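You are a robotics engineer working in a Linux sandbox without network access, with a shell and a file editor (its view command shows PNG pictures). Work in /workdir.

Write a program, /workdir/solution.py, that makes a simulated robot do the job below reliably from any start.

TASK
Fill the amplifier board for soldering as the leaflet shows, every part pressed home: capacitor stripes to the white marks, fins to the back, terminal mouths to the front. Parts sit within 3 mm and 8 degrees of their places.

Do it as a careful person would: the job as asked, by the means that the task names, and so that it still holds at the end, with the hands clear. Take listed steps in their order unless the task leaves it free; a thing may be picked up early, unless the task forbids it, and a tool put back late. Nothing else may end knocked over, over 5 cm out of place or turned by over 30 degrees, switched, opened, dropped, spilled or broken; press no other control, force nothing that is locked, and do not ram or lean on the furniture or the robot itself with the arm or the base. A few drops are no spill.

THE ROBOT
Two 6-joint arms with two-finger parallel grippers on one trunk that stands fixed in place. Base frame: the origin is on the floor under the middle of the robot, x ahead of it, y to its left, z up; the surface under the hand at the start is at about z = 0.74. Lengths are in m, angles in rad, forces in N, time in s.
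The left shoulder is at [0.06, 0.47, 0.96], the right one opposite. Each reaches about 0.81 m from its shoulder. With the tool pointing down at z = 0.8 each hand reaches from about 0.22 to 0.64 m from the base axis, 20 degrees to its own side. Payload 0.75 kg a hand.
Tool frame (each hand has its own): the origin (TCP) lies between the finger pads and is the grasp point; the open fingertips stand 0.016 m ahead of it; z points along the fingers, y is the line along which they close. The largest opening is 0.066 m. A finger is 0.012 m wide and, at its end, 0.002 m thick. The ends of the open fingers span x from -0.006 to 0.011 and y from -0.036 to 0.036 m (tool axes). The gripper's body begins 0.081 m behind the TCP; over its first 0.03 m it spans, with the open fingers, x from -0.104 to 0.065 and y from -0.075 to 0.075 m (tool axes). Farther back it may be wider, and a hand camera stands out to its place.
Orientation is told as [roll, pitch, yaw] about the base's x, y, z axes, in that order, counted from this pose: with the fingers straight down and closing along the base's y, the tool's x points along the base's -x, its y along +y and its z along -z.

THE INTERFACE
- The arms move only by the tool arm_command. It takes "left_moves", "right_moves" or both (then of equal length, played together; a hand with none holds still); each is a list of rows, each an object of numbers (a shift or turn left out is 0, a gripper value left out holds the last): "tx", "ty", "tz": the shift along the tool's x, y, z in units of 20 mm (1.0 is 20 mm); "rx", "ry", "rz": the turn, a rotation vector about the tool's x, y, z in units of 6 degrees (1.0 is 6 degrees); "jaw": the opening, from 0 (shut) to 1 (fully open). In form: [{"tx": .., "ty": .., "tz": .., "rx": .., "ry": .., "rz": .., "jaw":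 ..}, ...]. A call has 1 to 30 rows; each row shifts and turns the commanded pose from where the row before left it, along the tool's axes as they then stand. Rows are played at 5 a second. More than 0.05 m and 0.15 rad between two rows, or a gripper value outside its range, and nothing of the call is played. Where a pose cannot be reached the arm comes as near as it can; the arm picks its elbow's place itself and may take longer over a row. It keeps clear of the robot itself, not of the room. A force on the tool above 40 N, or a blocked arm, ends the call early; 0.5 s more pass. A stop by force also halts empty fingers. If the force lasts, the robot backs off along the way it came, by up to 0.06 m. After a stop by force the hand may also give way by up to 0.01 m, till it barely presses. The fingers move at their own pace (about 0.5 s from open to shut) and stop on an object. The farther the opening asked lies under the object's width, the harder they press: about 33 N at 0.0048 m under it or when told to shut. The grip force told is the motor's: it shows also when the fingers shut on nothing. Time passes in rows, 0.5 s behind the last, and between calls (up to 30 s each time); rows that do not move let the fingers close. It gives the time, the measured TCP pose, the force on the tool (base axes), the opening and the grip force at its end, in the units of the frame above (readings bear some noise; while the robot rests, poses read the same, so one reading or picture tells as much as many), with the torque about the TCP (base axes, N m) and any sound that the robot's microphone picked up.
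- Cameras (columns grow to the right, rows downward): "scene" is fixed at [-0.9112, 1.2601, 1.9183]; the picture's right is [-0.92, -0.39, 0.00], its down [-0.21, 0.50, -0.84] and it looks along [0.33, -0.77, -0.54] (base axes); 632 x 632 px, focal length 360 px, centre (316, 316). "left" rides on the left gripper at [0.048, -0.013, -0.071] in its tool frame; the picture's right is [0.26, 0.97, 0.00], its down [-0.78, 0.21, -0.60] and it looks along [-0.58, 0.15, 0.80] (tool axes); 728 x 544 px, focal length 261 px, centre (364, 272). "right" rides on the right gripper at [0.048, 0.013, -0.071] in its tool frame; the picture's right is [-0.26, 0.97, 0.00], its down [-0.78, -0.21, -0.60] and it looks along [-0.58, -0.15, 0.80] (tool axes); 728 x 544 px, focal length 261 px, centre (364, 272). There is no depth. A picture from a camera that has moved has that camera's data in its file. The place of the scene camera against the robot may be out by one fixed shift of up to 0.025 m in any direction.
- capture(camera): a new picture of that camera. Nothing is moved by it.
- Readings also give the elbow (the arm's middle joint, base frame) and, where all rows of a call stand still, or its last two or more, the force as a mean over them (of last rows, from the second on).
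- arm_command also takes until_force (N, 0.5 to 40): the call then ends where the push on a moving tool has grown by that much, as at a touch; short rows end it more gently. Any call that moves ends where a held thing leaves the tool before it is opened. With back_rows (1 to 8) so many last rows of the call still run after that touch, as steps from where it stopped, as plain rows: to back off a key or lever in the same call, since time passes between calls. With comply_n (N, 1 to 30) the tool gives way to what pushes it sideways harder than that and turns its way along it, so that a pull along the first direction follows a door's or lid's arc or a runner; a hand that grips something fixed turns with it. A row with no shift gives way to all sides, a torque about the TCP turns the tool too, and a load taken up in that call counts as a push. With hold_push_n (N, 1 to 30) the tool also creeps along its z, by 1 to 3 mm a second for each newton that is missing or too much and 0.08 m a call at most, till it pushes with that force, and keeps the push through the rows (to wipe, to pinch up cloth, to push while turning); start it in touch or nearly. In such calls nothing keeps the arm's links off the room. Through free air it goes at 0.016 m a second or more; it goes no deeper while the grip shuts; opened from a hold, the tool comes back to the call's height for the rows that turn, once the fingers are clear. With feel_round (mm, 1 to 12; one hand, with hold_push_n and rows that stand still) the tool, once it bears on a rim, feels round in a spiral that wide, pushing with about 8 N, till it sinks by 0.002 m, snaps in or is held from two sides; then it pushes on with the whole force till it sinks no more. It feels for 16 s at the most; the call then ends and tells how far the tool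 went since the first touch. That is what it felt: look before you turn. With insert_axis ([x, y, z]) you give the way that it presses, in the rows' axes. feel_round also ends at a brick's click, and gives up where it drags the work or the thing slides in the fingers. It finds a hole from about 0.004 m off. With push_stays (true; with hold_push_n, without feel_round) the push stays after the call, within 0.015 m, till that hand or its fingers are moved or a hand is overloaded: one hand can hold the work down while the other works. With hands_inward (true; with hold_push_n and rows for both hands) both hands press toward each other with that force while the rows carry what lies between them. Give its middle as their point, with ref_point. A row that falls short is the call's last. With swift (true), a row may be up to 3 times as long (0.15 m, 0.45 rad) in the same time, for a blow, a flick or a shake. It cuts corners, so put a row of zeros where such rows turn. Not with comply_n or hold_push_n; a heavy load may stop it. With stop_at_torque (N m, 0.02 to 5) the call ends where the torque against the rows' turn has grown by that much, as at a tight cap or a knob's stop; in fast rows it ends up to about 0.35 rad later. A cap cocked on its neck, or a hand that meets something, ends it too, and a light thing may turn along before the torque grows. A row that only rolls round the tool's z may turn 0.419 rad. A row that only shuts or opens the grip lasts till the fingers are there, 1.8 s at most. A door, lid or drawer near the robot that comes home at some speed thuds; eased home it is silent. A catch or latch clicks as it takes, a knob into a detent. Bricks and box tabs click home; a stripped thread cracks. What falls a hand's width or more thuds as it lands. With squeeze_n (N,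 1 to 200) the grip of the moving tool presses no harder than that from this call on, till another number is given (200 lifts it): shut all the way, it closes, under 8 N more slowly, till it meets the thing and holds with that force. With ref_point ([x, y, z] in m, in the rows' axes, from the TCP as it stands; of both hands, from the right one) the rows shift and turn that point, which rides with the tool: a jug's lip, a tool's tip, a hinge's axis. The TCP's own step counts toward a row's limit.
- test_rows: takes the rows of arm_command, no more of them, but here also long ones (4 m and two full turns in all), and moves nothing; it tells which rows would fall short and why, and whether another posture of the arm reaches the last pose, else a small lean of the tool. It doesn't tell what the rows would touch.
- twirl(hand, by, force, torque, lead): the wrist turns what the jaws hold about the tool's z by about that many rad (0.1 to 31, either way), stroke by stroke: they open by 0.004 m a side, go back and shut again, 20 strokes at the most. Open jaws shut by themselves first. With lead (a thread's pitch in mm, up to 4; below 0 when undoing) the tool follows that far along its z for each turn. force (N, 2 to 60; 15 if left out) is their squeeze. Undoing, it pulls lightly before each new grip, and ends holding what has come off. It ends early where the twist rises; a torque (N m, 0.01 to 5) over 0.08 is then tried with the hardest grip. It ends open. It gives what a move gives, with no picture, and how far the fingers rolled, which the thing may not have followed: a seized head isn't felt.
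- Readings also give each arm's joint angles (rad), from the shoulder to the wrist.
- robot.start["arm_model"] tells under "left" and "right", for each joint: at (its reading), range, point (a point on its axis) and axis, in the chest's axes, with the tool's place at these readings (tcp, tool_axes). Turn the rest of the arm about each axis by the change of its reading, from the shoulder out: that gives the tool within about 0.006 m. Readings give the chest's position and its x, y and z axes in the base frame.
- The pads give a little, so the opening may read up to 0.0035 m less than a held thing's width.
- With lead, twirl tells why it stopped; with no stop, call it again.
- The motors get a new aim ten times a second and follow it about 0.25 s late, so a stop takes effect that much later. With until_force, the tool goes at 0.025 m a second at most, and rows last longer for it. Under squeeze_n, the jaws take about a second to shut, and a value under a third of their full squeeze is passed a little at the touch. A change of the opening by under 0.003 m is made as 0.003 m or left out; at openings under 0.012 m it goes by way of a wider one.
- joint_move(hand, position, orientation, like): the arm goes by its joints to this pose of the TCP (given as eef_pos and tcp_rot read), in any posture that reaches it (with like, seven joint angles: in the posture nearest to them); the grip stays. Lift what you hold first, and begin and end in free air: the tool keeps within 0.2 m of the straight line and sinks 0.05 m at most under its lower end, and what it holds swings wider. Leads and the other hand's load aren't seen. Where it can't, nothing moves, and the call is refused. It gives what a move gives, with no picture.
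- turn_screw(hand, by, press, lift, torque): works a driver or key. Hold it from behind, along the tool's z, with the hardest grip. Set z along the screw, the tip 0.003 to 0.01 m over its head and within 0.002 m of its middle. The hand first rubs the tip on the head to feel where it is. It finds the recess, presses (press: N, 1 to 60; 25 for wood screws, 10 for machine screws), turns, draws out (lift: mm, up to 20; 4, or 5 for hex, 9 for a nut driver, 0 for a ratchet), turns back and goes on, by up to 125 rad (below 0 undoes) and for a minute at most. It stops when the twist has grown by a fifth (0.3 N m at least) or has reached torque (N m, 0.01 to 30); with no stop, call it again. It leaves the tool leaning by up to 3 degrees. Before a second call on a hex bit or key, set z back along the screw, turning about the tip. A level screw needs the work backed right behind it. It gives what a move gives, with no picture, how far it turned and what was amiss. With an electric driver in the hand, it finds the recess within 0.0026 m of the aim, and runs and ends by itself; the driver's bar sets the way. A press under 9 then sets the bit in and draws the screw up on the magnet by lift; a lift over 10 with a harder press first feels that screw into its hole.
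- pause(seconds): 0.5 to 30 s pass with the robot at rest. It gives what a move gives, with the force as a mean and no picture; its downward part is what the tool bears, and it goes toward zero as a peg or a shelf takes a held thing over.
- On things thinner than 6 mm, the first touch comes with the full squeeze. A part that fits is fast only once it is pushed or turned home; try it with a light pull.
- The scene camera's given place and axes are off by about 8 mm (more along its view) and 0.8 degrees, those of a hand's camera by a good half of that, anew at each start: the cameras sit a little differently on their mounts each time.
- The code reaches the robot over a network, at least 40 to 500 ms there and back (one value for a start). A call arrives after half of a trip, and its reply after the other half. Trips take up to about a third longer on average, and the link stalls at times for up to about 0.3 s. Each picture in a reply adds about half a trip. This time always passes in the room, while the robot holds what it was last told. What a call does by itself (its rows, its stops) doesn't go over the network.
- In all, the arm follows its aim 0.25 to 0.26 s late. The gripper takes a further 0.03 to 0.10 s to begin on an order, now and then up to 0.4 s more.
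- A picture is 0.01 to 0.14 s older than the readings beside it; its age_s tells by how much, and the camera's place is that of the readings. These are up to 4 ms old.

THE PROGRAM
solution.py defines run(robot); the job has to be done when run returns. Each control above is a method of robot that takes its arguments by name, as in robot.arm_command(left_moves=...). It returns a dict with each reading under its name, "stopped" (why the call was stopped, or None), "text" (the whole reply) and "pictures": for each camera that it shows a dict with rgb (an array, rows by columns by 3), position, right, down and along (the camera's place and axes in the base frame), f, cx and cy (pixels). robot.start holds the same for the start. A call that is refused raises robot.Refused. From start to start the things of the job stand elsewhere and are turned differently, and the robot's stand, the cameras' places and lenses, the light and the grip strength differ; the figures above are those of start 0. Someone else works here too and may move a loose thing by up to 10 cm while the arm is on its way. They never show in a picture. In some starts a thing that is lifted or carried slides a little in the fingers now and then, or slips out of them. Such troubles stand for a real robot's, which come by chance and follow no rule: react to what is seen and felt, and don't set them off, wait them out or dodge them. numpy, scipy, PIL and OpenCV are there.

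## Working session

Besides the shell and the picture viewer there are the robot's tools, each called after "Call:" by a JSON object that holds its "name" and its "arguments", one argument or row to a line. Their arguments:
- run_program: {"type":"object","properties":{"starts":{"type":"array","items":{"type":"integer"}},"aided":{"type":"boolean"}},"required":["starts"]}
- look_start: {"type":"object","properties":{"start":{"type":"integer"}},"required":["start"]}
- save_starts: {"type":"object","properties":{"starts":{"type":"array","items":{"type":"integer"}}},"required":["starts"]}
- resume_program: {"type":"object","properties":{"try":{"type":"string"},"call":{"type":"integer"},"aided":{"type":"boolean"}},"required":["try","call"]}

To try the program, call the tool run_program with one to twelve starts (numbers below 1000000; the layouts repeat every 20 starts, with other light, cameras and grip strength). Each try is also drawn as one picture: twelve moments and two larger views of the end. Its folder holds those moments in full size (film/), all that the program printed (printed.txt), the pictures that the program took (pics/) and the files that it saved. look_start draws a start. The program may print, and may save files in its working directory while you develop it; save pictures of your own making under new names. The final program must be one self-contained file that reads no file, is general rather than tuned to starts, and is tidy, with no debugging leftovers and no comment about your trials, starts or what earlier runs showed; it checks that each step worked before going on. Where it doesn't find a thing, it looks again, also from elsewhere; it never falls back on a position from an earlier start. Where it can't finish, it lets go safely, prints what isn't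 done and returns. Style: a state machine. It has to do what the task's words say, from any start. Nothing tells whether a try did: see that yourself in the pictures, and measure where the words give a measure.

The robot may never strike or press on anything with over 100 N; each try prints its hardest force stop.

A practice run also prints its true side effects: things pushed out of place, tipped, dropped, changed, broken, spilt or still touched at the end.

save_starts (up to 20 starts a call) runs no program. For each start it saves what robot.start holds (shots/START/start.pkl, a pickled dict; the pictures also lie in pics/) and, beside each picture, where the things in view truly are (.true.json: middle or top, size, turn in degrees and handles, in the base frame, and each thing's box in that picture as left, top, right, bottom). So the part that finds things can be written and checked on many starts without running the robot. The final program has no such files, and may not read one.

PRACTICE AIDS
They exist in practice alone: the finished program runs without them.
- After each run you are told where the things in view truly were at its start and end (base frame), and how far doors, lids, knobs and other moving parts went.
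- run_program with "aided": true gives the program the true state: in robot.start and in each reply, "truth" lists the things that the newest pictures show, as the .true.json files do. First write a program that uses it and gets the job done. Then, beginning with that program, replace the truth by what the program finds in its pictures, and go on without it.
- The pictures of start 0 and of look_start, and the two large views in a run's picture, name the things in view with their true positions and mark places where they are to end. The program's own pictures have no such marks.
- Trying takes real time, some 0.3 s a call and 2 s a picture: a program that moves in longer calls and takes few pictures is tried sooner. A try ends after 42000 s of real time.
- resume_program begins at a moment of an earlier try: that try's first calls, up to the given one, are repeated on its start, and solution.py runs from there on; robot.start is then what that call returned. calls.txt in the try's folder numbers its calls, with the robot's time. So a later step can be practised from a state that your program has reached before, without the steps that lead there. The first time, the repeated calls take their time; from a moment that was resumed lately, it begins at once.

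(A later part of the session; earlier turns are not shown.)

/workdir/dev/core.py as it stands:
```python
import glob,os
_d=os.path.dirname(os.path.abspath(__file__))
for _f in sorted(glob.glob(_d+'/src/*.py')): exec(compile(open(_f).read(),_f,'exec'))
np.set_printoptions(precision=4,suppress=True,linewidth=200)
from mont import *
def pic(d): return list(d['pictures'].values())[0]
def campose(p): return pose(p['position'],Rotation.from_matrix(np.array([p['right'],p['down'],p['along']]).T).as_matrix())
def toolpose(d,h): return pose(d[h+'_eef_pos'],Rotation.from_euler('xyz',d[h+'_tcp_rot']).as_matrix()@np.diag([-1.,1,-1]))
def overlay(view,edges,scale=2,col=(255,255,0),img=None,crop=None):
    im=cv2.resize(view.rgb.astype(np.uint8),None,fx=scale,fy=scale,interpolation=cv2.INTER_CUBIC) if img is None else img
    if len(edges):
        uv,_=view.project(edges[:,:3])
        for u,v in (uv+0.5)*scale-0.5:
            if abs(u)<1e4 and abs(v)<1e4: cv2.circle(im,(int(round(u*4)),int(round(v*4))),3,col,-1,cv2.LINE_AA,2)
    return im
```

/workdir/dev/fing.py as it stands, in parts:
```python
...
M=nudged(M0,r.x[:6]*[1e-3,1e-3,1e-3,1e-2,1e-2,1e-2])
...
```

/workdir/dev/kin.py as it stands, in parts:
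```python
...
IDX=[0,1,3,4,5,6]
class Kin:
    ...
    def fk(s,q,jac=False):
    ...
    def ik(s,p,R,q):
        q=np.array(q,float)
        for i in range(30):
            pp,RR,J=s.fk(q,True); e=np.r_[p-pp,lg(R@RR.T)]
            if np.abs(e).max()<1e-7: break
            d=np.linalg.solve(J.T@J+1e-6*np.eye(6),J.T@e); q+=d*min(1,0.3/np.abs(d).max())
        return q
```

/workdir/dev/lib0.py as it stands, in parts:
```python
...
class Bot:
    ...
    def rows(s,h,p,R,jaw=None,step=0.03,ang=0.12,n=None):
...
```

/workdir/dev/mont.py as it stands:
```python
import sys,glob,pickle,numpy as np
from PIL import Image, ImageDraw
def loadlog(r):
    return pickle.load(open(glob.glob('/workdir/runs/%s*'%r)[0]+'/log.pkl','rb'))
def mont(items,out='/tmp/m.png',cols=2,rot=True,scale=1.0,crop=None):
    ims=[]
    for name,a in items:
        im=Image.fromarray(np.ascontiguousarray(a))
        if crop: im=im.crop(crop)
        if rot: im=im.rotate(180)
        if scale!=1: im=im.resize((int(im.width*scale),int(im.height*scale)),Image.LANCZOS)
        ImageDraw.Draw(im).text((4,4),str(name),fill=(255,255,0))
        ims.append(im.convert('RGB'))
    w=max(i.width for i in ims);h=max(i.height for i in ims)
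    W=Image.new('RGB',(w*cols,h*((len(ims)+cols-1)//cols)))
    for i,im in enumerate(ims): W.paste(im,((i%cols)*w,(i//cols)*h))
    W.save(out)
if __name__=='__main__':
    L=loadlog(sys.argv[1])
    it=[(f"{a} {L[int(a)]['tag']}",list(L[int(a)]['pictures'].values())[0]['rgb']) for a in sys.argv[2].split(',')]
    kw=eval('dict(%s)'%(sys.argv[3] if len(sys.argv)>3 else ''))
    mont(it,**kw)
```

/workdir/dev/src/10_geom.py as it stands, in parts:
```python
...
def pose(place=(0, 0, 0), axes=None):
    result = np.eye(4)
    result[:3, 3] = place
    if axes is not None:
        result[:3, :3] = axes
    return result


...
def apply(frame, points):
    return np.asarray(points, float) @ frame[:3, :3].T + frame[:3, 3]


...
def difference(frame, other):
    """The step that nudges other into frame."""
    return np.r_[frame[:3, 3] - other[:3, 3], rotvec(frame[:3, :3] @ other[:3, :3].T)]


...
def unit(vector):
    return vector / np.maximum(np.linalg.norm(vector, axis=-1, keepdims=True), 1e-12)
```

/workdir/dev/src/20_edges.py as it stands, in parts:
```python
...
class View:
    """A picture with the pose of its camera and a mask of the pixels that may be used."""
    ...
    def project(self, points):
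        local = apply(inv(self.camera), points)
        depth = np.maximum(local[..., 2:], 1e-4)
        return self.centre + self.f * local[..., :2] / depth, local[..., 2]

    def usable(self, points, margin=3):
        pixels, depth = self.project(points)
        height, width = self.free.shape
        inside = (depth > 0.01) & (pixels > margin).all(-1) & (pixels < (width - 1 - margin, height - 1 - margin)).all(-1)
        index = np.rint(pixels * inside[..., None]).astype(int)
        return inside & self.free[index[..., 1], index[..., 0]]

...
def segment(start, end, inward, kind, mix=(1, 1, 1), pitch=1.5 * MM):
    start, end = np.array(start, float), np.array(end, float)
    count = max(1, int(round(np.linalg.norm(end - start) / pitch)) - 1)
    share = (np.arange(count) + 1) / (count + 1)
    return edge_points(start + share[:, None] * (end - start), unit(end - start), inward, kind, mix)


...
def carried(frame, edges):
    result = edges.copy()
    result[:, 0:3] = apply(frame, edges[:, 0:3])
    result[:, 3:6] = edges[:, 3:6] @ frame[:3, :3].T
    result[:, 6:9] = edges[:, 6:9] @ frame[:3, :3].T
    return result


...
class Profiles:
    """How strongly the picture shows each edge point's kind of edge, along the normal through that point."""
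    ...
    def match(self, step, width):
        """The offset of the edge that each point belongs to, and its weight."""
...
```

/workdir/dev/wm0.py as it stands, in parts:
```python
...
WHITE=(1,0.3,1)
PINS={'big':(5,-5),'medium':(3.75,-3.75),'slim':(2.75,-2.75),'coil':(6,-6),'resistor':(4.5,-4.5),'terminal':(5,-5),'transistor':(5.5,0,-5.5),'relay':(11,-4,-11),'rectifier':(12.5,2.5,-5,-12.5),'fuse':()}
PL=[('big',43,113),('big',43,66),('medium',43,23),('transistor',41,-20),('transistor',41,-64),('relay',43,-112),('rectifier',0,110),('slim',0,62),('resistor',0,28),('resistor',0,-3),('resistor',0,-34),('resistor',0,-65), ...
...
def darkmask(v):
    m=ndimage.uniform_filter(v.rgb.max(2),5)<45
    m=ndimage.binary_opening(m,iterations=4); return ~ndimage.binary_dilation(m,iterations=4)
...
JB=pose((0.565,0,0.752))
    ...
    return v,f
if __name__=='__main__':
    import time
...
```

View /tmp/m.png

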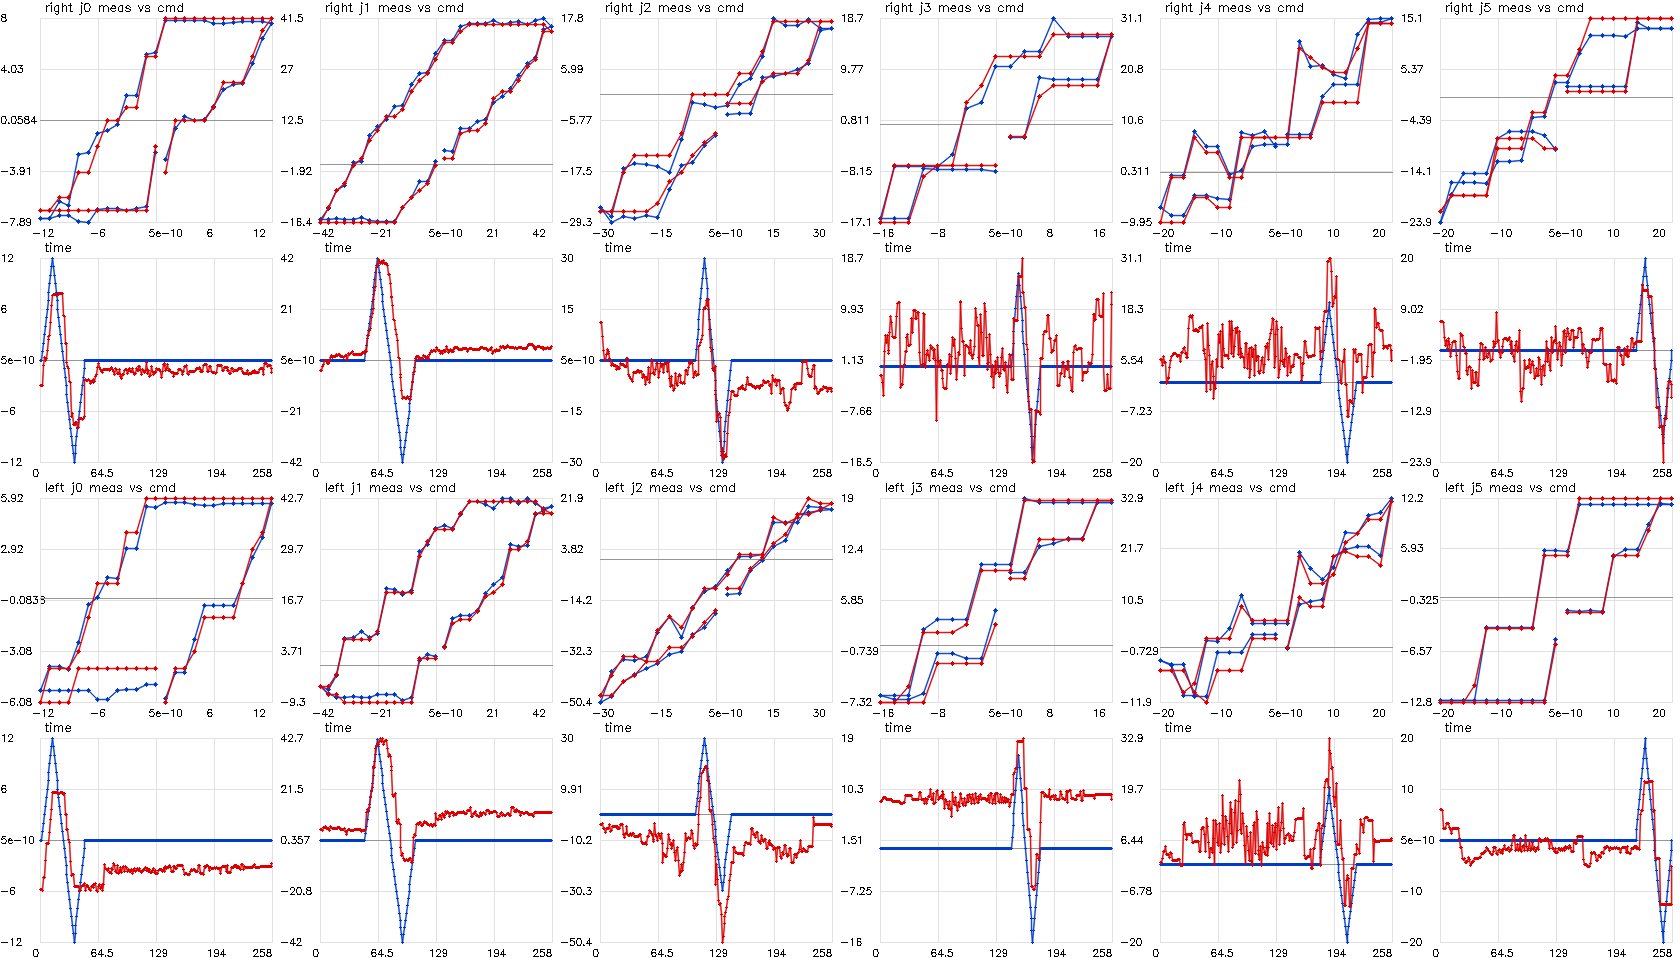

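```bash
cd /workdir/dev; cat > em1.py <<'E'
from wm0 import *
from kin import Kin,IDX
p,Cs=pickle.load(open('wm.pkl','rb'))
def skew(v): return np.array([[0,-v[2],v[1]],[v[2],0,-v[0]],[-v[1],v[0],0]])
L=loadlog('006_start6')
for h in('right','left'):
    K=Kin(L[0],h); rows=[]
    for (r,i),C in Cs.items():
        if r!='006_start6' or C is None or h not in L[i]['pictures']: continue
        pc=pic(L[i]); Cr=campose(pc); M=inv(toolpose(L[0],h))@campose(L[0]['pictures'][h]); T=Cr@inv(M); Tt=JB@C@inv(M)
        q=K.ik(T[:3,3],T[:3,:3],np.array(L[i-1][h+'_joint angles'])[IDX]); P,R,J=K.fk(q,True)
        # gravity torque
        def pt(k,local):
            Rr=np.eye(3);t=np.zeros(3)
            for n in range(k+1):
                Ri=rot(K.ax[n]*(q[n]-K.q0[n])); t=Rr@(K.pt[n]-Ri@K.pt[n])+t; Rr=Rr@Ri
            return Rr@local+t
        pts=[pt(n,K.pt[n]) for n in range(6)]; ax=J[3:].T
        masses=[(1,0.8,(pts[1]+pts[2])/2),(2,0.6,(pts[2]+pts[4])/2),(5,0.8,P-0.11*R[:,2]-0.01*R[:,0])]
        tau=np.array([sum(np.cross(c-pts[j],[0,0,-9.8*m])@ax[j] for k,m,c in masses if k>=j) for j in range(6)])
        base=np.block([[np.eye(3),-skew(P-[0.565,0,0.76])],[np.zeros((3,3)),np.eye(3)]])
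        mount=np.block([[R,np.zeros((3,3))],[np.zeros((3,3)),R]])
        rows.append((i,difference(Tt,T),J,tau,base,mount,q))
    for name,F,pri in (('offs+mount',lambda r:np.c_[r[2],r[5]],[0.04]*6+[0.005]*3+[0.01]*3),
        ('+sag',lambda r:np.c_[r[2],r[5],r[2]*r[3]],[0.04]*6+[0.005]*3+[0.01]*3+[0.02]*6),
        ('+base',lambda r:np.c_[r[2],r[5],r[2]*r[3],r[4]],[0.04]*6+[0.005]*3+[0.01]*3+[0.02]*6+[0.01]*6),
        ('+gain',lambda r:np.c_[r[2],r[5],r[2]*r[3],r[4],r[2]*r[6]],[0.04]*6+[0.005]*3+[0.01]*3+[0.02]*6+[0.01]*6+[0.01]*6)):
        W=np.r_[[1/0.3e-3]*3,[1/0.002]*3]
        A=np.vstack([F(r)*W[:,None] for r in rows]+[np.diag(1/np.array(pri))]); y=np.r_[np.concatenate([r[1]*W for r in rows]),np.zeros(len(pri))]
        x=np.linalg.lstsq(A,y,rcond=None)[0]; res=np.array([r[1]-F(r)@x for r in rows])
        print(h,name,'rms',(res.std(0)*1e3).round(2),'max',(abs(res).max(0)*1e3).round(1)); print('   ',(x*1e3).round(1))
E
python3 em1.py
```

```text
right offs+mount rms [0.34 0.3  0.42 0.98 0.8  0.59] max [0.6 0.7 0.8 2.8 2.2 1.3]
    [-14.5  -0.3   0.4  37.7   5.1  17.2  -6.3  -4.8   8.7   7.2  -4.5   1.1]
right +sag rms [0.28 0.32 0.31 0.85 0.88 0.6 ] max [0.5 0.8 0.7 2.9 2.1 1.3]
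    [-14.4  12.5  -7.1  37.6   5.6  17.3  -6.3  -4.9   8.1   7.1  -5.    1.1  -0.   -1.4   1.9   1.7  -1.6  -5.5]
right +base rms [0.14 0.13 0.19 0.55 0.54 0.39] max [0.3 0.3 0.4 1.3 1.2 0.9]
    [-10.8   2.8  -4.2  35.1   7.7  21.4  -6.2  -4.8   8.8   7.8  -4.5   1.3   0.   -0.5   1.7  -2.7  -1.6  -2.3   1.4  -0.9   0.4   3.2  -0.3   0.4]
right +gain rms [0.13 0.14 0.19 0.53 0.53 0.34] max [0.3 0.2 0.4 1.2 1.3 0.8]
    [-10.6   6.3  -5.2  35.1   8.2  21.4  -6.1  -4.8   9.    7.8  -4.4   1.3  -0.   -1.1   2.3  -3.6  -2.8  -0.8   1.2  -1.    0.5   3.    0.2   0.4  -0.4   1.2  -0.7  -1.8  -1.1  -0.1]
left offs+mount rms [0.63 0.26 0.85 2.1  0.98 1.4 ] max [1.4 0.7 1.5 4.4 2.7 3.6]
    [-15.4  -9.2  15.3  48.7 -13.6  -7.8  -2.3   3.4   7.4  -2.6   7.3   0.5]
left +sag rms [0.52 0.31 0.76 1.92 1.34 1.43] max [1.1 0.8 1.7 4.6 2.6 3.6]
    [-15.3  11.5  -1.2  48.6 -13.1  -7.8  -2.3   3.5   6.5  -2.5   6.6   0.5   0.   -2.3   4.6   5.7  -5.9 -10.3]
left +base rms [0.14 0.16 0.23 0.67 0.41 0.52] max [0.4 0.3 0.5 1.5 0.8 1.2]
    [-11.1  -6.   -0.4  42.   -5.8  -3.6  -2.2   3.4   8.   -3.7   7.9   0.2   0.   -0.4   0.9  -1.6  -0.5  -4.2  -1.5   1.6  -2.3  -4.6   7.1   0.6]
left +gain rms [0.13 0.14 0.23 0.59 0.41 0.43] max [0.3 0.3 0.5 1.3 0.7 1. ]
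    [-10.6  -2.2  -1.3  42.   -3.5  -3.5  -2.2   3.4   8.3  -3.8   7.9   0.2   0.   -1.    1.5  -0.2  -2.8  -0.9  -1.7   1.8  -2.2  -4.1   7.8   0.6  -0.8   0.9  -1.    2.9  -2.3  -0.3]
```

```bash
cd /workdir/dev; python3 - <<'E'
from core import *
LN,Ms=pickle.load(open('fing.pkl','rb')); print(LN)
for st in (6,2,3):
  S=pickle.load(open(f'../shots/{st}/start.pkl','rb'))
  for h in('right','left'):
    M0=inv(toolpose(S,h))@campose(S['pictures'][h]); M=Ms[f'{st}{h}']; print(st,h,M0[:3,3]*1e3,difference(M@inv(M0),np.eye(4))*1e3)
for r in('006_start6','005_start6'):
  L=loadlog(r)
  for h in('right','left'): print(r,h,(inv(toolpose(L[0],h))@campose(L[0]['pictures'][h]))[:3,3]*1e3)
E
cat fing.py | head -40
```

```text
[[[ -1.347   -0.1117  14.7706]
  [-23.3332   6.0351 -45.3428]]

 [[  6.8357  -0.6908  20.6818]
  [ 16.8799  20.982  -28.9491]]

 [[ -0.085    0.0312  14.5609]
  [  5.8278   0.777   20.2624]]]
6 right [ 47.6751  11.3647 -71.862 ] [-6.8238 -5.1346  8.4706 10.3952 -6.4793 -0.573 ]
6 left [ 47.4643 -12.0936 -70.6582] [-2.4886  3.3304  6.4712 -6.4067  8.9785 -4.0295]
2 right [ 47.914   11.3176 -71.3389] [ -1.8559  -0.5047  -3.123   -1.4171  -0.0295 -14.1047]
2 left [ 47.3488 -12.0136 -70.4452] [ 0.2284 -2.2274 -2.958  -2.8954 -6.3024  0.0596]
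3 right [ 47.9691  11.4362 -71.4495] [-0.1748 -1.8363 -0.7733  8.2123 -2.4992  9.9274]
3 left [ 47.2587 -12.0999 -70.2611] [ 1.9131 -4.993  -3.2591 -5.3938  5.1537  5.6149]
006_start6 right [ 47.6751  11.3647 -71.862 ]
006_start6 left [ 47.4643 -12.0936 -70.6582]
005_start6 right [ 47.6751  11.3647 -71.862 ]
005_start6 left [ 47.4643 -12.0936 -70.6582]
from core import *
from scipy.optimize import least_squares
L=loadlog('007_start3')
M0=inv(toolpose(L[0],'right'))@campose(L[0]['pictures']['right'])
N=['near','far','apex','base','wnotch','notch']
O={66:[[(282,240),(292,260),(272,286),(221,509),(172,392),(140,345)],[(463,196),(464,222),(488,237),(638,483),(623,321),(608,252)]],
40:[[(314,232),(323,252),(307,277),(275,503),(226,386),(205,333)],[(423,205),(426,229),(443,246),(551,488),(530,336),(521,271)]],
20:[[(339,226),(347,247),(336,269),(318,500),None,(263,318)],[(396,211),(398,233),(409,252),(495,492),None,(447,285)]],
8:[[(356,222),(363,243),(354,265),(347,498),None,(300,318)],[(380,215),None,None,None,None,(410,291)]]}
X0=np.array([[7,0,16],[-2,0,16],[2,0,0],[-8,3,-50],[18,3,-40],[25,3,-38]],float)
def res(x):
    M=nudged(M0,x[:6]*[1e-3,1e-3,1e-3,1e-2,1e-2,1e-2]); X=X0+x[6:].reshape(-1,3); out=[]
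    for g,(A,B) in O.items():
        for s,pts in ((-1,A),(1,B)):
            for k,p in enumerate(pts):
                if p is None: continue
                q=apply(inv(M),(X[k]+[0,g/2,0])*[1,s,1]*1e-3); out+=list(q[:2]/q[2]*260.8+[363.5,271.5]-p)
    return np.r_[out,x[4]*10,(X[0,2]+X[1,2])/2-16,(X[0,0]+X[1,0])/2-2.5]
r=least_squares(res,np.zeros(24),loss='soft_l1'); print(r.x[:6]); print(X0+r.x[6:].reshape(-1,3)); print(np.abs(r.fun).mean())
M=nudged(M0,r.x[:6]*[1e-3,1e-3,1e-3,1e-2,1e-2,1e-2])
# back-project further outline points on the inner face plane and triangulate outer ones
X=X0+r.x[6:].reshape(-1,3); A=np.linalg.lstsq(np.c_[X[:,0],X[:,2],np.ones(6)],X[:,1],rcond=None)[0]; print('inner plane y=',A)
def onface(u,v,g,s):
    d=M[:3,:3]@[(u-363.5)/260.8,(v-271.5)/260.8,1]; p=M[:3,3]*1e3; d=d*[1,s,1]; p=p*[1,s,1]-[0,g/2,0]
    n=np.array([A[0],-1,A[1]]); t=-(n@p+A[2])/(n@d); return (p+t*d).round(1)
for u,v in [(241,510),(236,525),(222,533),(120,507),(40,478),(22,445),(35,400),(70,365),(100,352),(140,345)]: print(u,v,onface(u,v,66,-1))
def tri(obs):
    A_=[];b=[]
    for u,v,g,s in obs:
        d=unit(M[:3,:3]@[(u-363.5)/260.8,(v-271.5)/260.8,1])*[1,s,1]; p=M[:3,3]*1e3*[1,s,1]-[0,g/2,0]
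        Q=np.eye(3)-np.outer(d,d); A_.append(Q); b.append(Q@p)
    return np.linalg.lstsq(np.vstack(A_),np.concatenate(b),rcond=None)[0].round(1)
print('outer base',tri([(68,472,20,-1),(110,469,8,-1),(694,409,8,1)]),'inner base',tri([(194,459,20,-1),(527,428,20,1),(461,433,8,1),(655,414,40,1)]))
print('outer notch',tri([(525,264,8,1),(577,253,20,1),(644,237,40,1),(160,333,20,-1)]))
print('outer bulge',tri([(585,254,8,1),(650,238,20,1),(110,341,20,-1)]))
```

```bash
cd /workdir/dev; cat > pv.py <<'E'
from wm0 import *
import sys
p,Cs=pickle.load(open('wm.pkl','rb')); L=loadlog('006_start6')
def crops(x,y,z,n=5,half=0.027,size=300):
    out=[]
    for (r,i),C in Cs.items():
        if r!='006_start6' or C is None: continue
        v=View(pic(L[i]),JB@C); v.free=darkmask(v) if 0 else v.free; P=np.array([x,y,z]); uv,d=v.project(P)
        if not v.usable(P[None],35)[0]: continue
        out.append((np.linalg.norm(P-v.camera[:3,3]),i,v))
    res=[]
    for d,i,v in sorted(out,key=lambda a:a[0]):
        P=np.array([x,y,z]); e=v.camera[:3,3]; f=unit(P-e); r=unit(np.cross(f,EZ)); dn=np.cross(f,r)
        g=np.linspace(-half,half,size); pts=P+g[None,:,None]*r+g[:,None,None]*dn
        uv,_=v.project(pts); im=cv2.remap(v.rgb,uv.astype(np.float32),None,cv2.INTER_CUBIC).clip(0,255)
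        if (im.max(2)<50).mean()>0.3: continue
        res.append((f'{i} az{np.degrees(np.arctan2(f[1],f[0])):.0f} el{np.degrees(np.arcsin(-f[2])):.0f}',((im/255)**0.75*255).astype(np.uint8)))
        if len(res)==n: break
    while len(res)<n: res.append(('',np.zeros((size,size,3),np.uint8)))
    return res
S={'a':[(.49,-.21,.774),(.565,-.28,.774),(.64,-.28,.777),(.49,.35,.775),(.645,-.21,.78),(.645,.28,.78)],'b':[(.565,-.21,.775),(.565,.28,.778),(.49,.28,.777),(.565,.21,.78),(.64,.21,.786),(.64,.35,.786)]}
mont(sum([crops(*P,n=6,half=0.024 if P[2]<.785 else .032,size=270) for P in S[sys.argv[1]]],[]),cols=6,rot=False,out='/tmp/%s.png'%sys.argv[1])
E
python3 pv.py a; python3 pv.py b
```

```text
(no output)
```

View /tmp/a.png

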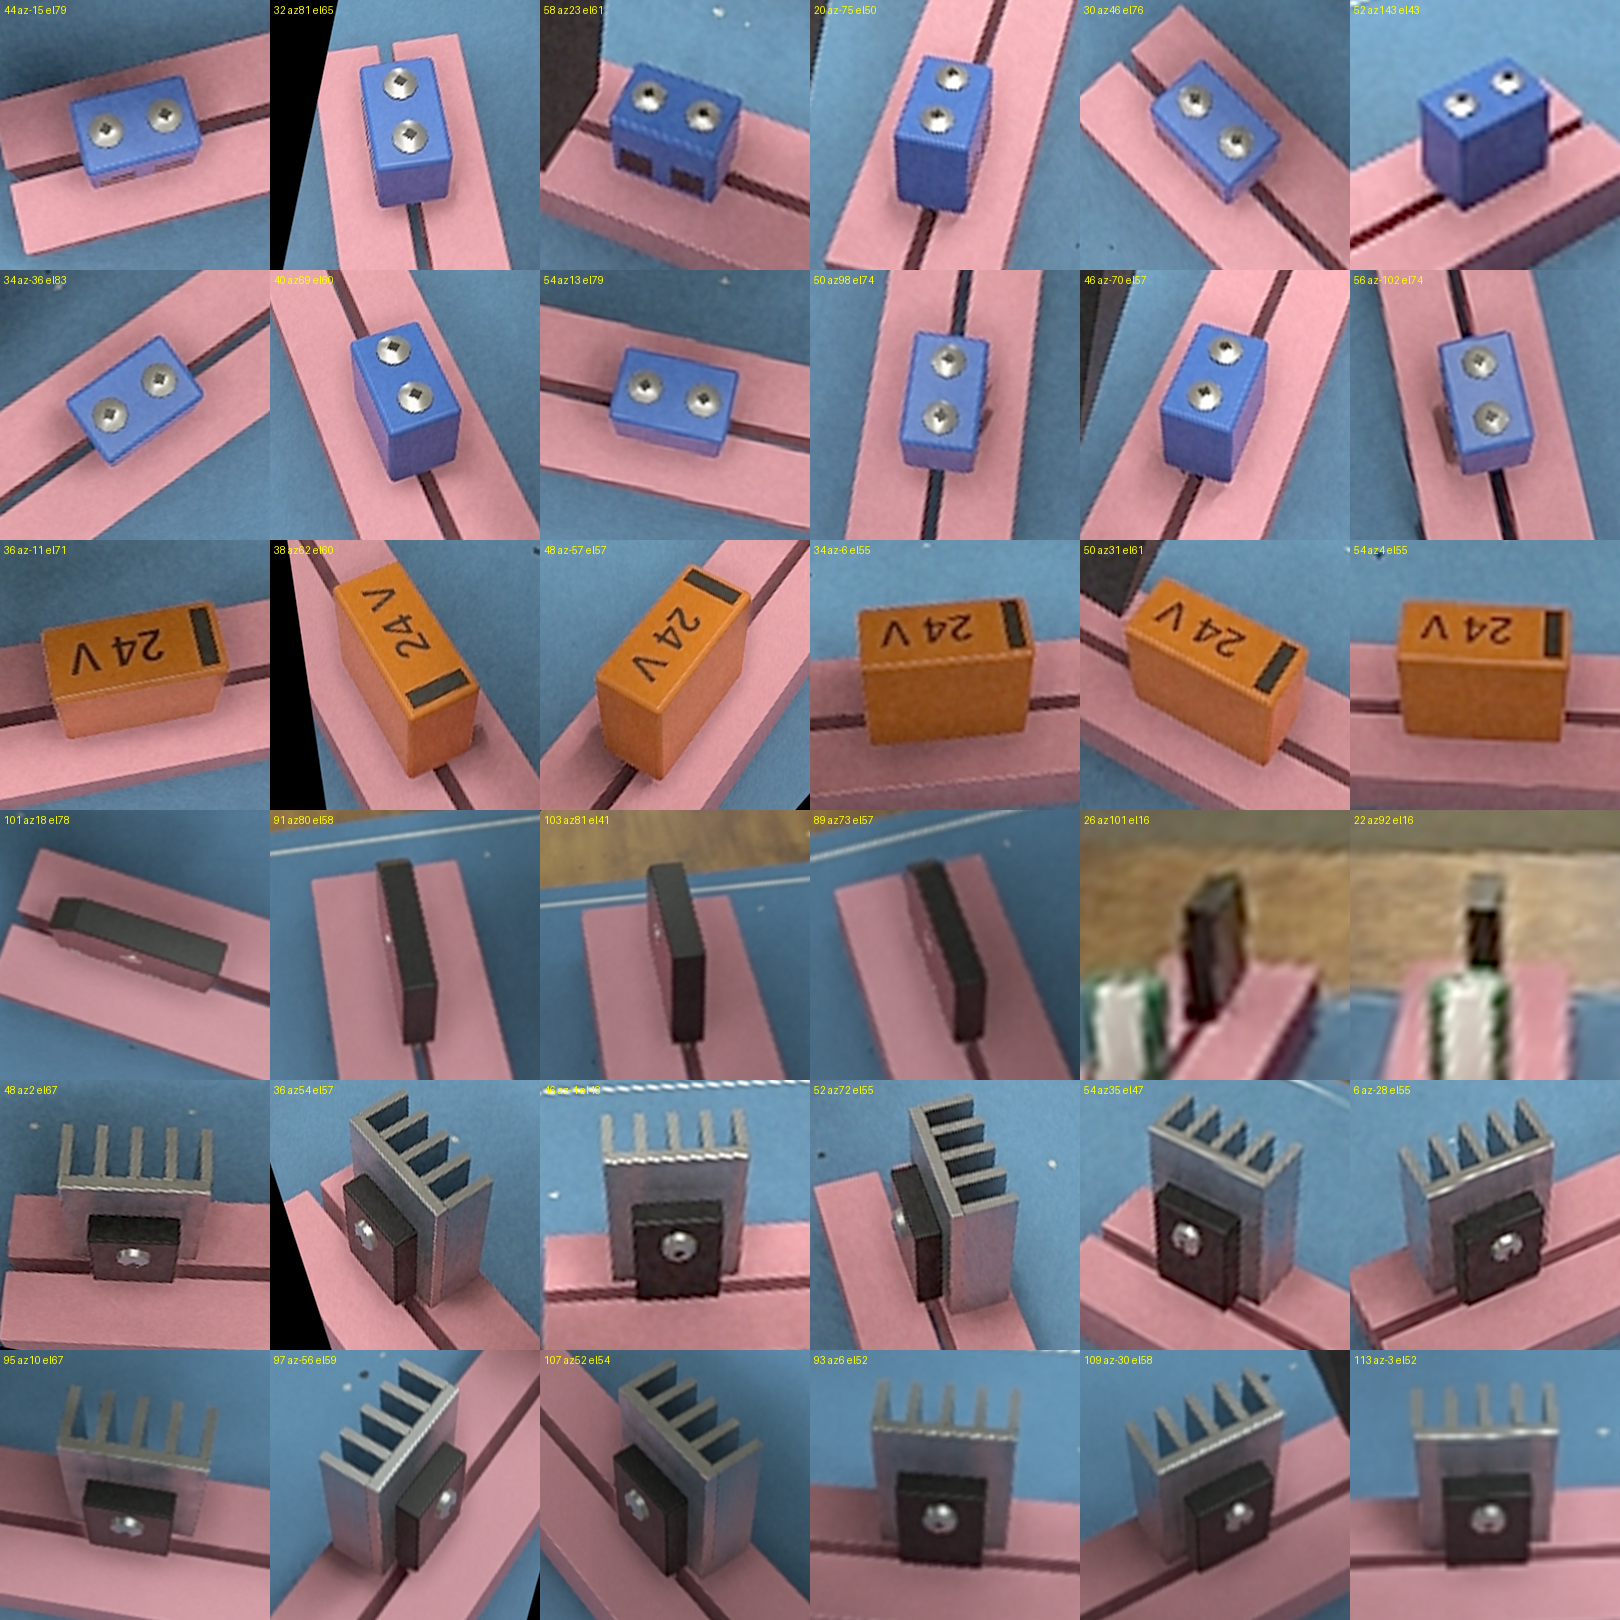

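View /tmp/b.png

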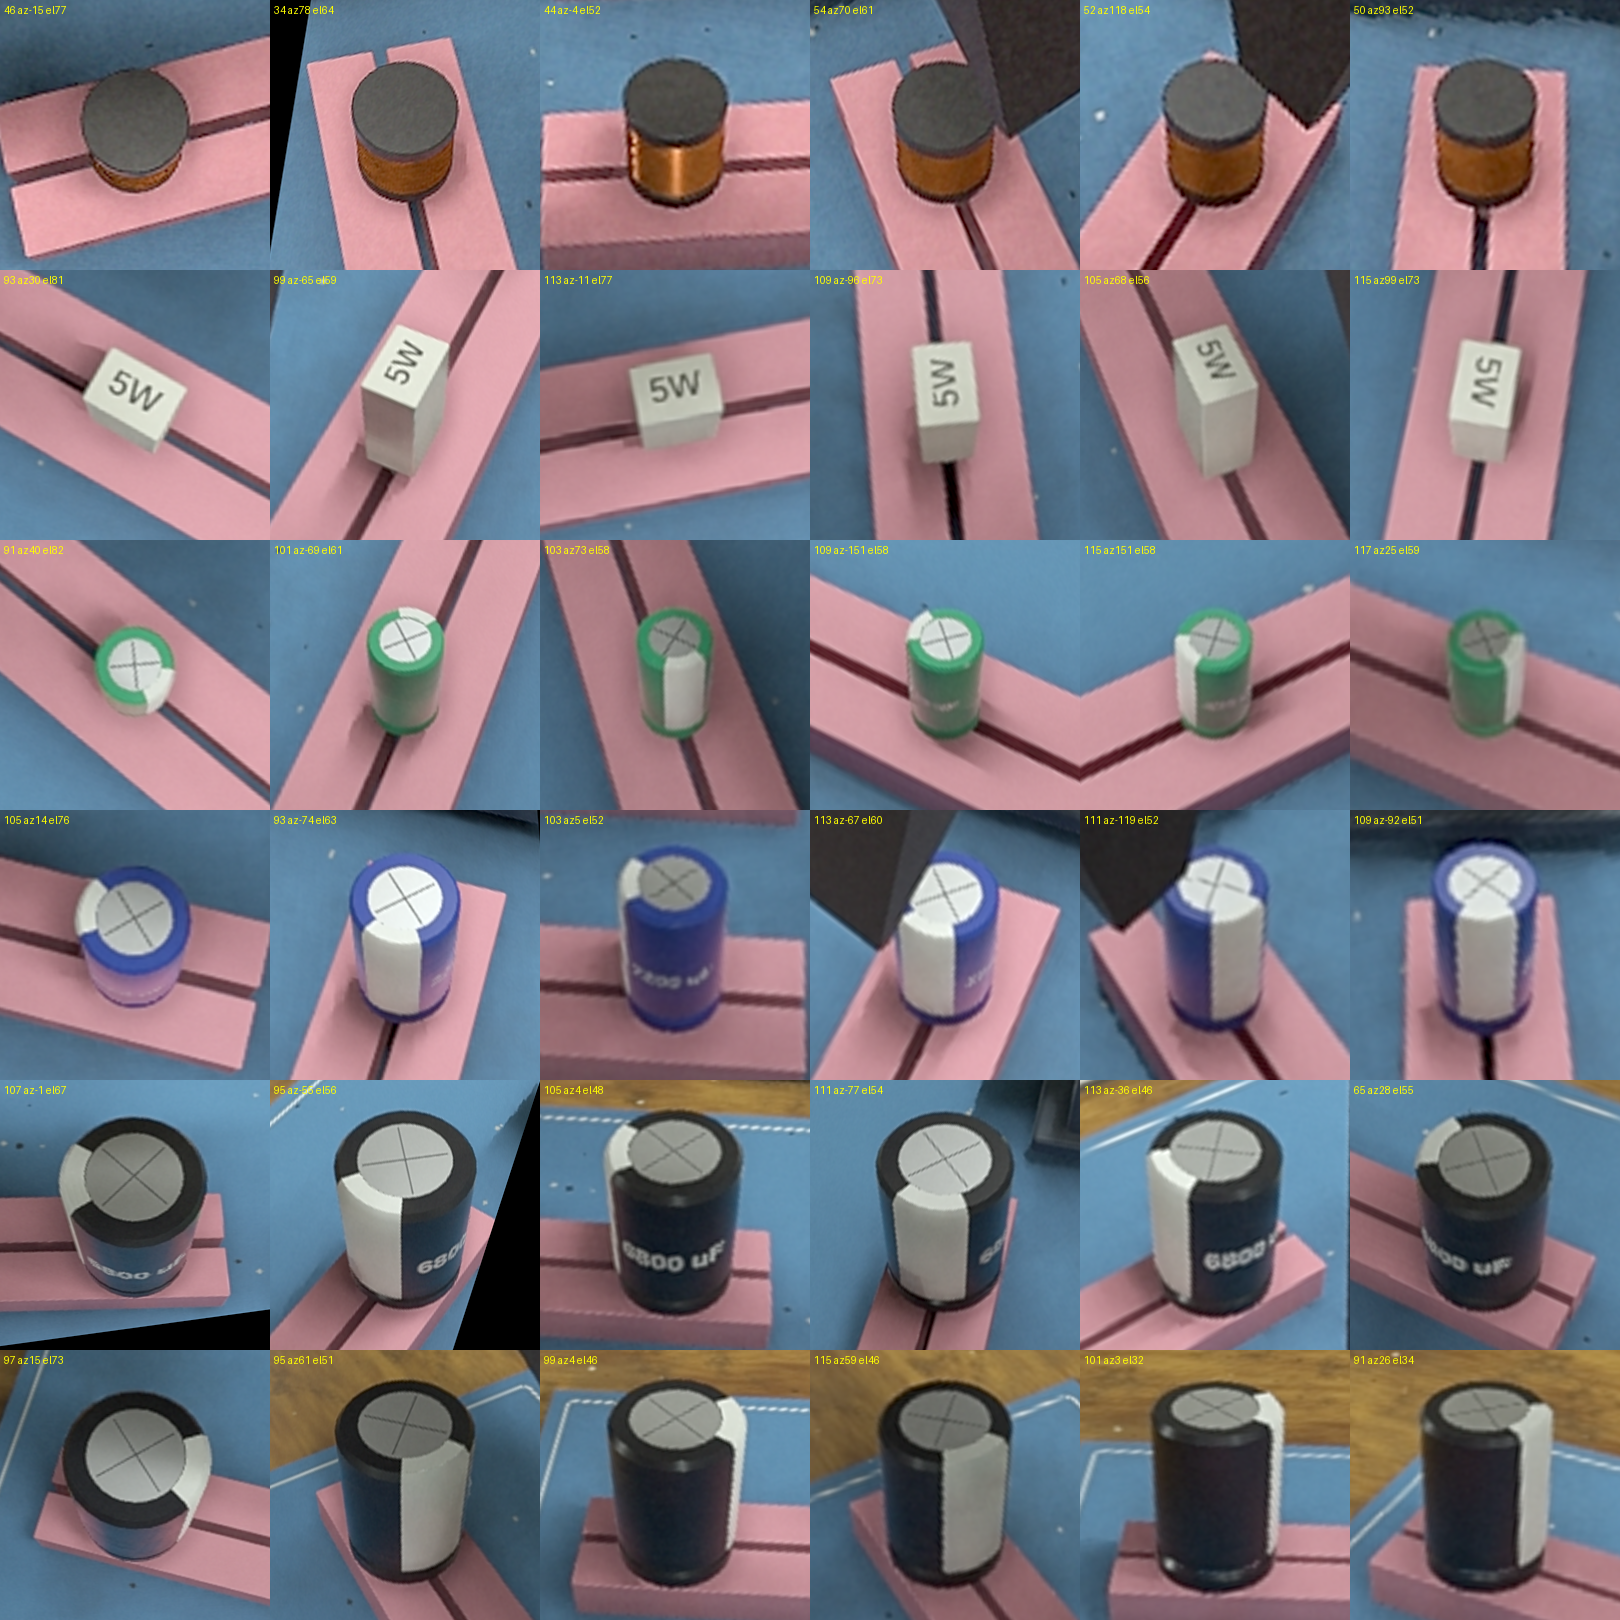

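```bash
cd /workdir/dev; python3 - <<'E'
import pickle
S=pickle.load(open('../shots/0/start.pkl','rb')); print({k:v for k,v in S['arm_model']['right'].items()}); print([k for k in S]); print(S['text'][:1500])
E
cat > pm0.py <<'E'
from wm0 import *
# parametric part models for measuring
def plate(centre,u,v,kind=STEP,mix=(-1,-1,-1),pitch=0.9*MM):
    c,u,v=(np.array(a,float)*MM for a in(centre,u,v))
    return np.vstack([segment(c+p-q,c+p+q,-unit(p),kind,mix,pitch) for p,q in((u,v),(-u,v),(v,u),(-v,u))])
pt=0.83*MM
def box(lo,hi,eye): return Box(lo,hi).edges(eye,pitch=pt)
def terminal(p,eye):
    E=[box((-p['a'],-p['b'],0),(p['a'],p['b'],p['h']),eye)]
    for s in(-1,1):
        E.append(arc(np.array([p['sx'],s*p['sy'],p['sz']])*MM,p['sr']*MM,STEP,(1,0.7,0),pitch=pt))
        if eye[0]<-0.03: E.append(plate((-p['a'],s*p['my'],p['mz']),(0,p['mw'],0),(0,0,p['mh']),mix=(0,-0.3,-1),pitch=pt))
    return np.vstack(E)
def relay(p,eye): return np.vstack([box((-p['a'],-p['b'],0),(p['a'],p['b'],p['h']),eye),plate((0,p['y'],p['h']),(p['u'],0,0),(0,p['v'],0),pitch=pt)])
def plain(p,eye): return box((-p['a'],-p['b'],0),(p['a'],p['b'],p['h']),eye)
def trans(p,eye):
    A,B=Box((p['x0'],-p['b'],0),(p['x1'],p['b'],p['h'])),Box((p['x1'],-p['B'],0),(p['x2'],p['B'],p['H']))
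    return np.vstack([A.edges(eye,pitch=pt),B.edges(eye,pitch=pt)])
def cap(p,eye):
    r,h=p['r'],p['h']; E=[Rod(r,p['z0'],p['h1']).edges(eye,creases=False,pitch=pt),arc(EZ*h*MM,p['d']*MM,STEP,(1,1,0.5),(2.3,7.1),pitch=pt)]
    for s in(-1,1):
        o=np.array([s*np.sin(p['w']/r),np.cos(p['w']/r),0]); t=np.cross(EZ,o)*s
        E.append(segment((o*(p['d']+.1)+EZ*h)*MM,(o*(r-.6)+EZ*h)*MM,t,STEP,(1,1,.5),pt))
        if unit(eye-o*r*MM)@o>0.15: E.append(segment((o*r+EZ*2)*MM,(o*r+EZ*(p['h1']-.5))*MM,t,STEP,(1,1,.5),pt))
        a=unit(np.array([1,s,0.]))*p['d']*.87; E.append(segment((a+EZ*h)*MM,(-a+EZ*h)*MM,np.cross(EZ,a),LINE,(-1,-1,-1),pt))
    return np.vstack(E)
def coil(p,eye): return Rod(p['r'],0,p['h']).edges(eye,pitch=pt)
def fuse(p,eye):
    F=pose(EZ*p['z']*MM,rot(-EX*np.pi/2)); e=apply(inv(F),eye)
    return carried(F,np.vstack([Rod(p['r'],p['l'],p['L']).edges(e,pitch=pt),Rod(p['r'],-p['L'],-p['l']).edges(e,pitch=pt),Rod(p['q'],-p['l'],p['l']).edges(e,pitch=pt)]))
M={'terminal':(terminal,dict(a=6.4,b=10.,h=17.5,sx=0,sy=5,sz=18,sr=2.9,my=5,mz=6,mw=3,mh=3),[(.49,-.21,0),(.565,-.28,1)]),
'relay':(relay,dict(a=6.4,b=14.5,h=25,y=11.5,u=5,v=1.6),[(.64,-.28,1)]),
'rect':(plain,dict(a=2.5,b=15,h=21),[(.49,.35,0)]),
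'res':(plain,dict(a=5,b=7,h=26),[(.49,.21,0),(.565,.28,0),(.49,-.28,0),(.565,-.35,0)]),
'trans':(trans,dict(x0=-2.4,x1=2.5,x2=13,b=7.7,h=21,B=12,H=32),[(.64,.28,0),(.64,-.21,0)]),
'big':(cap,dict(r=15,h=42,h1=41,z0=.5,d=10.4,w=8),[(.64,.21,0),(.64,.35,1)]),
'medium':(cap,dict(r=9,h=32,h1=31.3,z0=.5,d=6.3,w=5),[(.565,.21,0),(.64,-.35,0)]),
'slim':(cap,dict(r=6.5,h=24,h1=23.5,z0=.5,d=4.5,w=3.6),[(.49,.28,1),(.49,-.35,0)]),
'coil':(coil,dict(r=9,h=21),[(.565,.35,0),(.565,-.21,0)]),
'fuse':(fuse,dict(r=5.1,q=4.9,l=9.6,L=19,z=-1),[(.46,.045,0),(.46,-.045,0)])}
if __name__=='__main__':
  _,Cs=pickle.load(open('wm.pkl','rb')); L=loadlog('006_start6'); V=[]
  for (r,i),C in Cs.items():
    if r=='006_start6' and C is not None: v=View(pic(L[i]),JB@C); V.append(v); v.free=darkmask(v)
  it=[]
  for name,(fn,p,pl) in M.items():
    p=dict(p,dx=0.,dy=0.); keys=list(p)
    def edges(p,v,x,y,fl):
        F=pose((x+p['dx']*MM,y+p['dy']*MM,0.7645),rot(EZ*np.pi*fl)); return carried(F,fn(p,apply(inv(F),v.camera[:3,3])))
    for k in range(6):
        H=np.eye(len(keys))*2.; g=np.zeros(len(keys)); ws=[]
        for x,y,fl in pl:
            for v in V:
                c=np.array([[x,y,.775]]); d=np.linalg.norm(c-v.camera[:3,3])
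                if d>0.19 or not v.usable(c,25)[0] and name not in('big','rect','trans','coil') or v.project(c)[1]<0.05: continue
                E=edges(p,v,x,y,fl); ok=np.where(v.usable(E[:,:3]))[0]
                if len(ok)<30: continue
                pr=Profiles(v,E[ok],c[0],5); fo,w=pr.match(np.zeros(6),[3,2,1.5,1,1,1][k]); idx=ok[pr.index]; ws.append(w.mean())
                Jp=np.zeros((len(idx),len(keys)))
                for n,kk in enumerate(keys):
                    for dd in(1e-4,-1e-4):
                        q=dict(p); q[kk]+=dd; E2=edges(q,v,x,y,fl)
                        if len(E2)==len(E): Jp[:,n]=((E2[idx,:3]-E[idx,:3])*pr.jacobian[:,:3]).sum(1)/dd; break
                H+=Jp.T@(Jp*w[:,None]); g+=Jp.T@(fo*w)
                if k==5 and (x,y,fl)==pl[0] and sum(n==name for n,_ in it)<2 and d<0.135 and len(ok)>0.8*len(E):
                    u=(v.project(c)[0][0]*3).astype(int); im=np.pad(overlay(v,E[ok][::2],3),((170,170),(170,170),(0,0))); it.append((name,im[u[1]:u[1]+340,u[0]:u[0]+340]))
        for kk,x in zip(keys,np.linalg.solve(H,g)): p[kk]+=x
    print(name,len(ws),np.mean(ws).round(2),{k:round(float(x),2) for k,x in p.items()},flush=True)
  mont(it,cols=5)
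E
python3 pm0.py
```

```text
{'at': [1.05051, 0.24871, 0.0, 1.22138, 0.00209, 1.69506, 1.04406], 'range': [[-3.05433, 3.05433], [-1.81514, 1.22173], [0.0, 0.0], [0.03491, 3.10669], [-3.05433, 3.05433], [-1.8326, 2.19911], [-3.05433, 3.05433]], 'point': [[0.06, -0.47, -0.048], [0.06, -0.47, 0.0], [0.06, -0.47, 0.0], [0.1254, -0.3559, 0.2761], [0.2243, -0.1832, 0.2962], [0.2738, -0.0969, 0.3063], [0.2724, -0.0989, 0.2016]], 'axis': [[0.0, 0.0, 1.0], [-0.8677, 0.4971, 0.0], [0.0, 0.0, 0.0], [-0.8677, 0.4971, 0.0], [0.4946, 0.8633, 0.1005], [-0.8678, 0.4969, 0.002], [-0.0135, -0.0194, -0.9997]], 'slides': [False, False, False, False, False, False, False], 'tcp': [0.2712, -0.1007, 0.1066], 'tool_axes': [[-0.9999, -0.0058, 0.0128], [-0.0061, 0.9998, -0.0193], [-0.0127, -0.0194, -0.9997]]}
['stopped', 'text', 't', 'left_eef_pos', 'left_tcp_rot', 'left_ft_force', 'left_moment', 'left_finger_gap', 'left_finger_force', 'left_joint angles', 'left_elbow', 'right_eef_pos', 'right_tcp_rot', 'right_ft_force', 'right_moment', 'right_finger_gap', 'right_finger_force', 'right_joint angles', 'right_elbow', 'chest position', 'chest axes', 'pictures', 'arm_model']
t: 0.0
left_eef_pos: [0.3045, 0.7387, 1.0621]
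left_tcp_rot: [-0.019, 0.019, 0.002]
left_ft_force: [-1.1, 0.8, 0.3]
left_moment: [-0.02, -0.02, -0.06]
left_finger_gap: 0.066
left_finger_force: 0.1
left_joint angles: [-0.831, 0.031, 0.0, 1.527, -0.002, 1.611, -0.831]
left_elbow: [0.1061, 0.5209, 1.2582]
right_eef_pos: [0.271, -0.1004, 1.0665]
right_tcp_rot: [-0.019, 0.012, 0.007]
right_ft_force: [-0.5, 0.2, -0.6]
right_moment: [0.0, 0.02, 0.0]
right_finger_gap: 0.066
right_finger_force: 0.0
right_joint angles: [1.051, 0.248, 0.0, 1.222, 0.002, 1.695, 1.044]
right_elbow: [0.126, -0.3561, 1.236]
chest position: [0.0, -0.0002, 0.9599]
chest axes: [[1.0, 0.0004, 0.0], [-0.0004, 1.0, 0.0], [0.0, 0.0, 1.0]]
terminal 14 0.63 {'a': 6.38, 'b': 9.7, 'h': 18.99, 'sx': 0.04, 'sy': 5.0, 'sz': 19.71, 'sr': 2.54, 'my': 5.22, 'mz': 5.92, 'mw': 3.53, 'mh': 4.14, 'dx': -0.09, 'dy': 0.08}
relay 8 0.62 {'a': 6.21, 'b': 14.27, 'h': 25.12, 'y': 11.58, 'u': 5.03, 'v': 1.51, 'dx': -0.02, 'dy': 0.04}
rect 2 0.6 {'a': 2.88, 'b': 15.22, 'h': 21.1, 'dx': -0.01, 'dy': 0.09}
res 27 0.7 {'a': 4.91, 'b': 6.9, 'h': 25.96, 'dx': -0.05, 'dy': 0.05}
trans 18 0.58 {'x0': -2.55, 'x1': 2.12, 'x2': 13.49, 'b': 7.76, 'h': 21.35, 'B': 11.92, 'H': 32.27, 'dx': -0.05, 'dy': 0.01}
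big 13 0.67 {'r': 14.84, 'h': 42.21, 'h1': 41.09, 'z0': 0.52, 'd': 9.91, 'w': 8.61, 'dx': -0.03, 'dy': 0.03}
medium 12 0.74 {'r': 8.93, 'h': 32.24, 'h1': 31.53, 'z0': 0.52, 'd': 5.92, 'w': 5.09, 'dx': -0.02, 'dy': 0.13}
slim 9 0.71 {'r': 6.48, 'h': 24.11, 'h1': 23.54, 'z0': 0.29, 'd': 4.24, 'w': 3.69, 'dx': -0.0, 'dy': 0.03}
coil 16 0.75 {'r': 8.84, 'h': 21.13, 'dx': -0.0, 'dy': 0.01}
fuse 10 0.62 {'r': 4.94, 'q': 4.68, 'l': 9.58, 'L': 18.87, 'z': -1.15, 'dx': -0.76, 'dy': 0.22}
```

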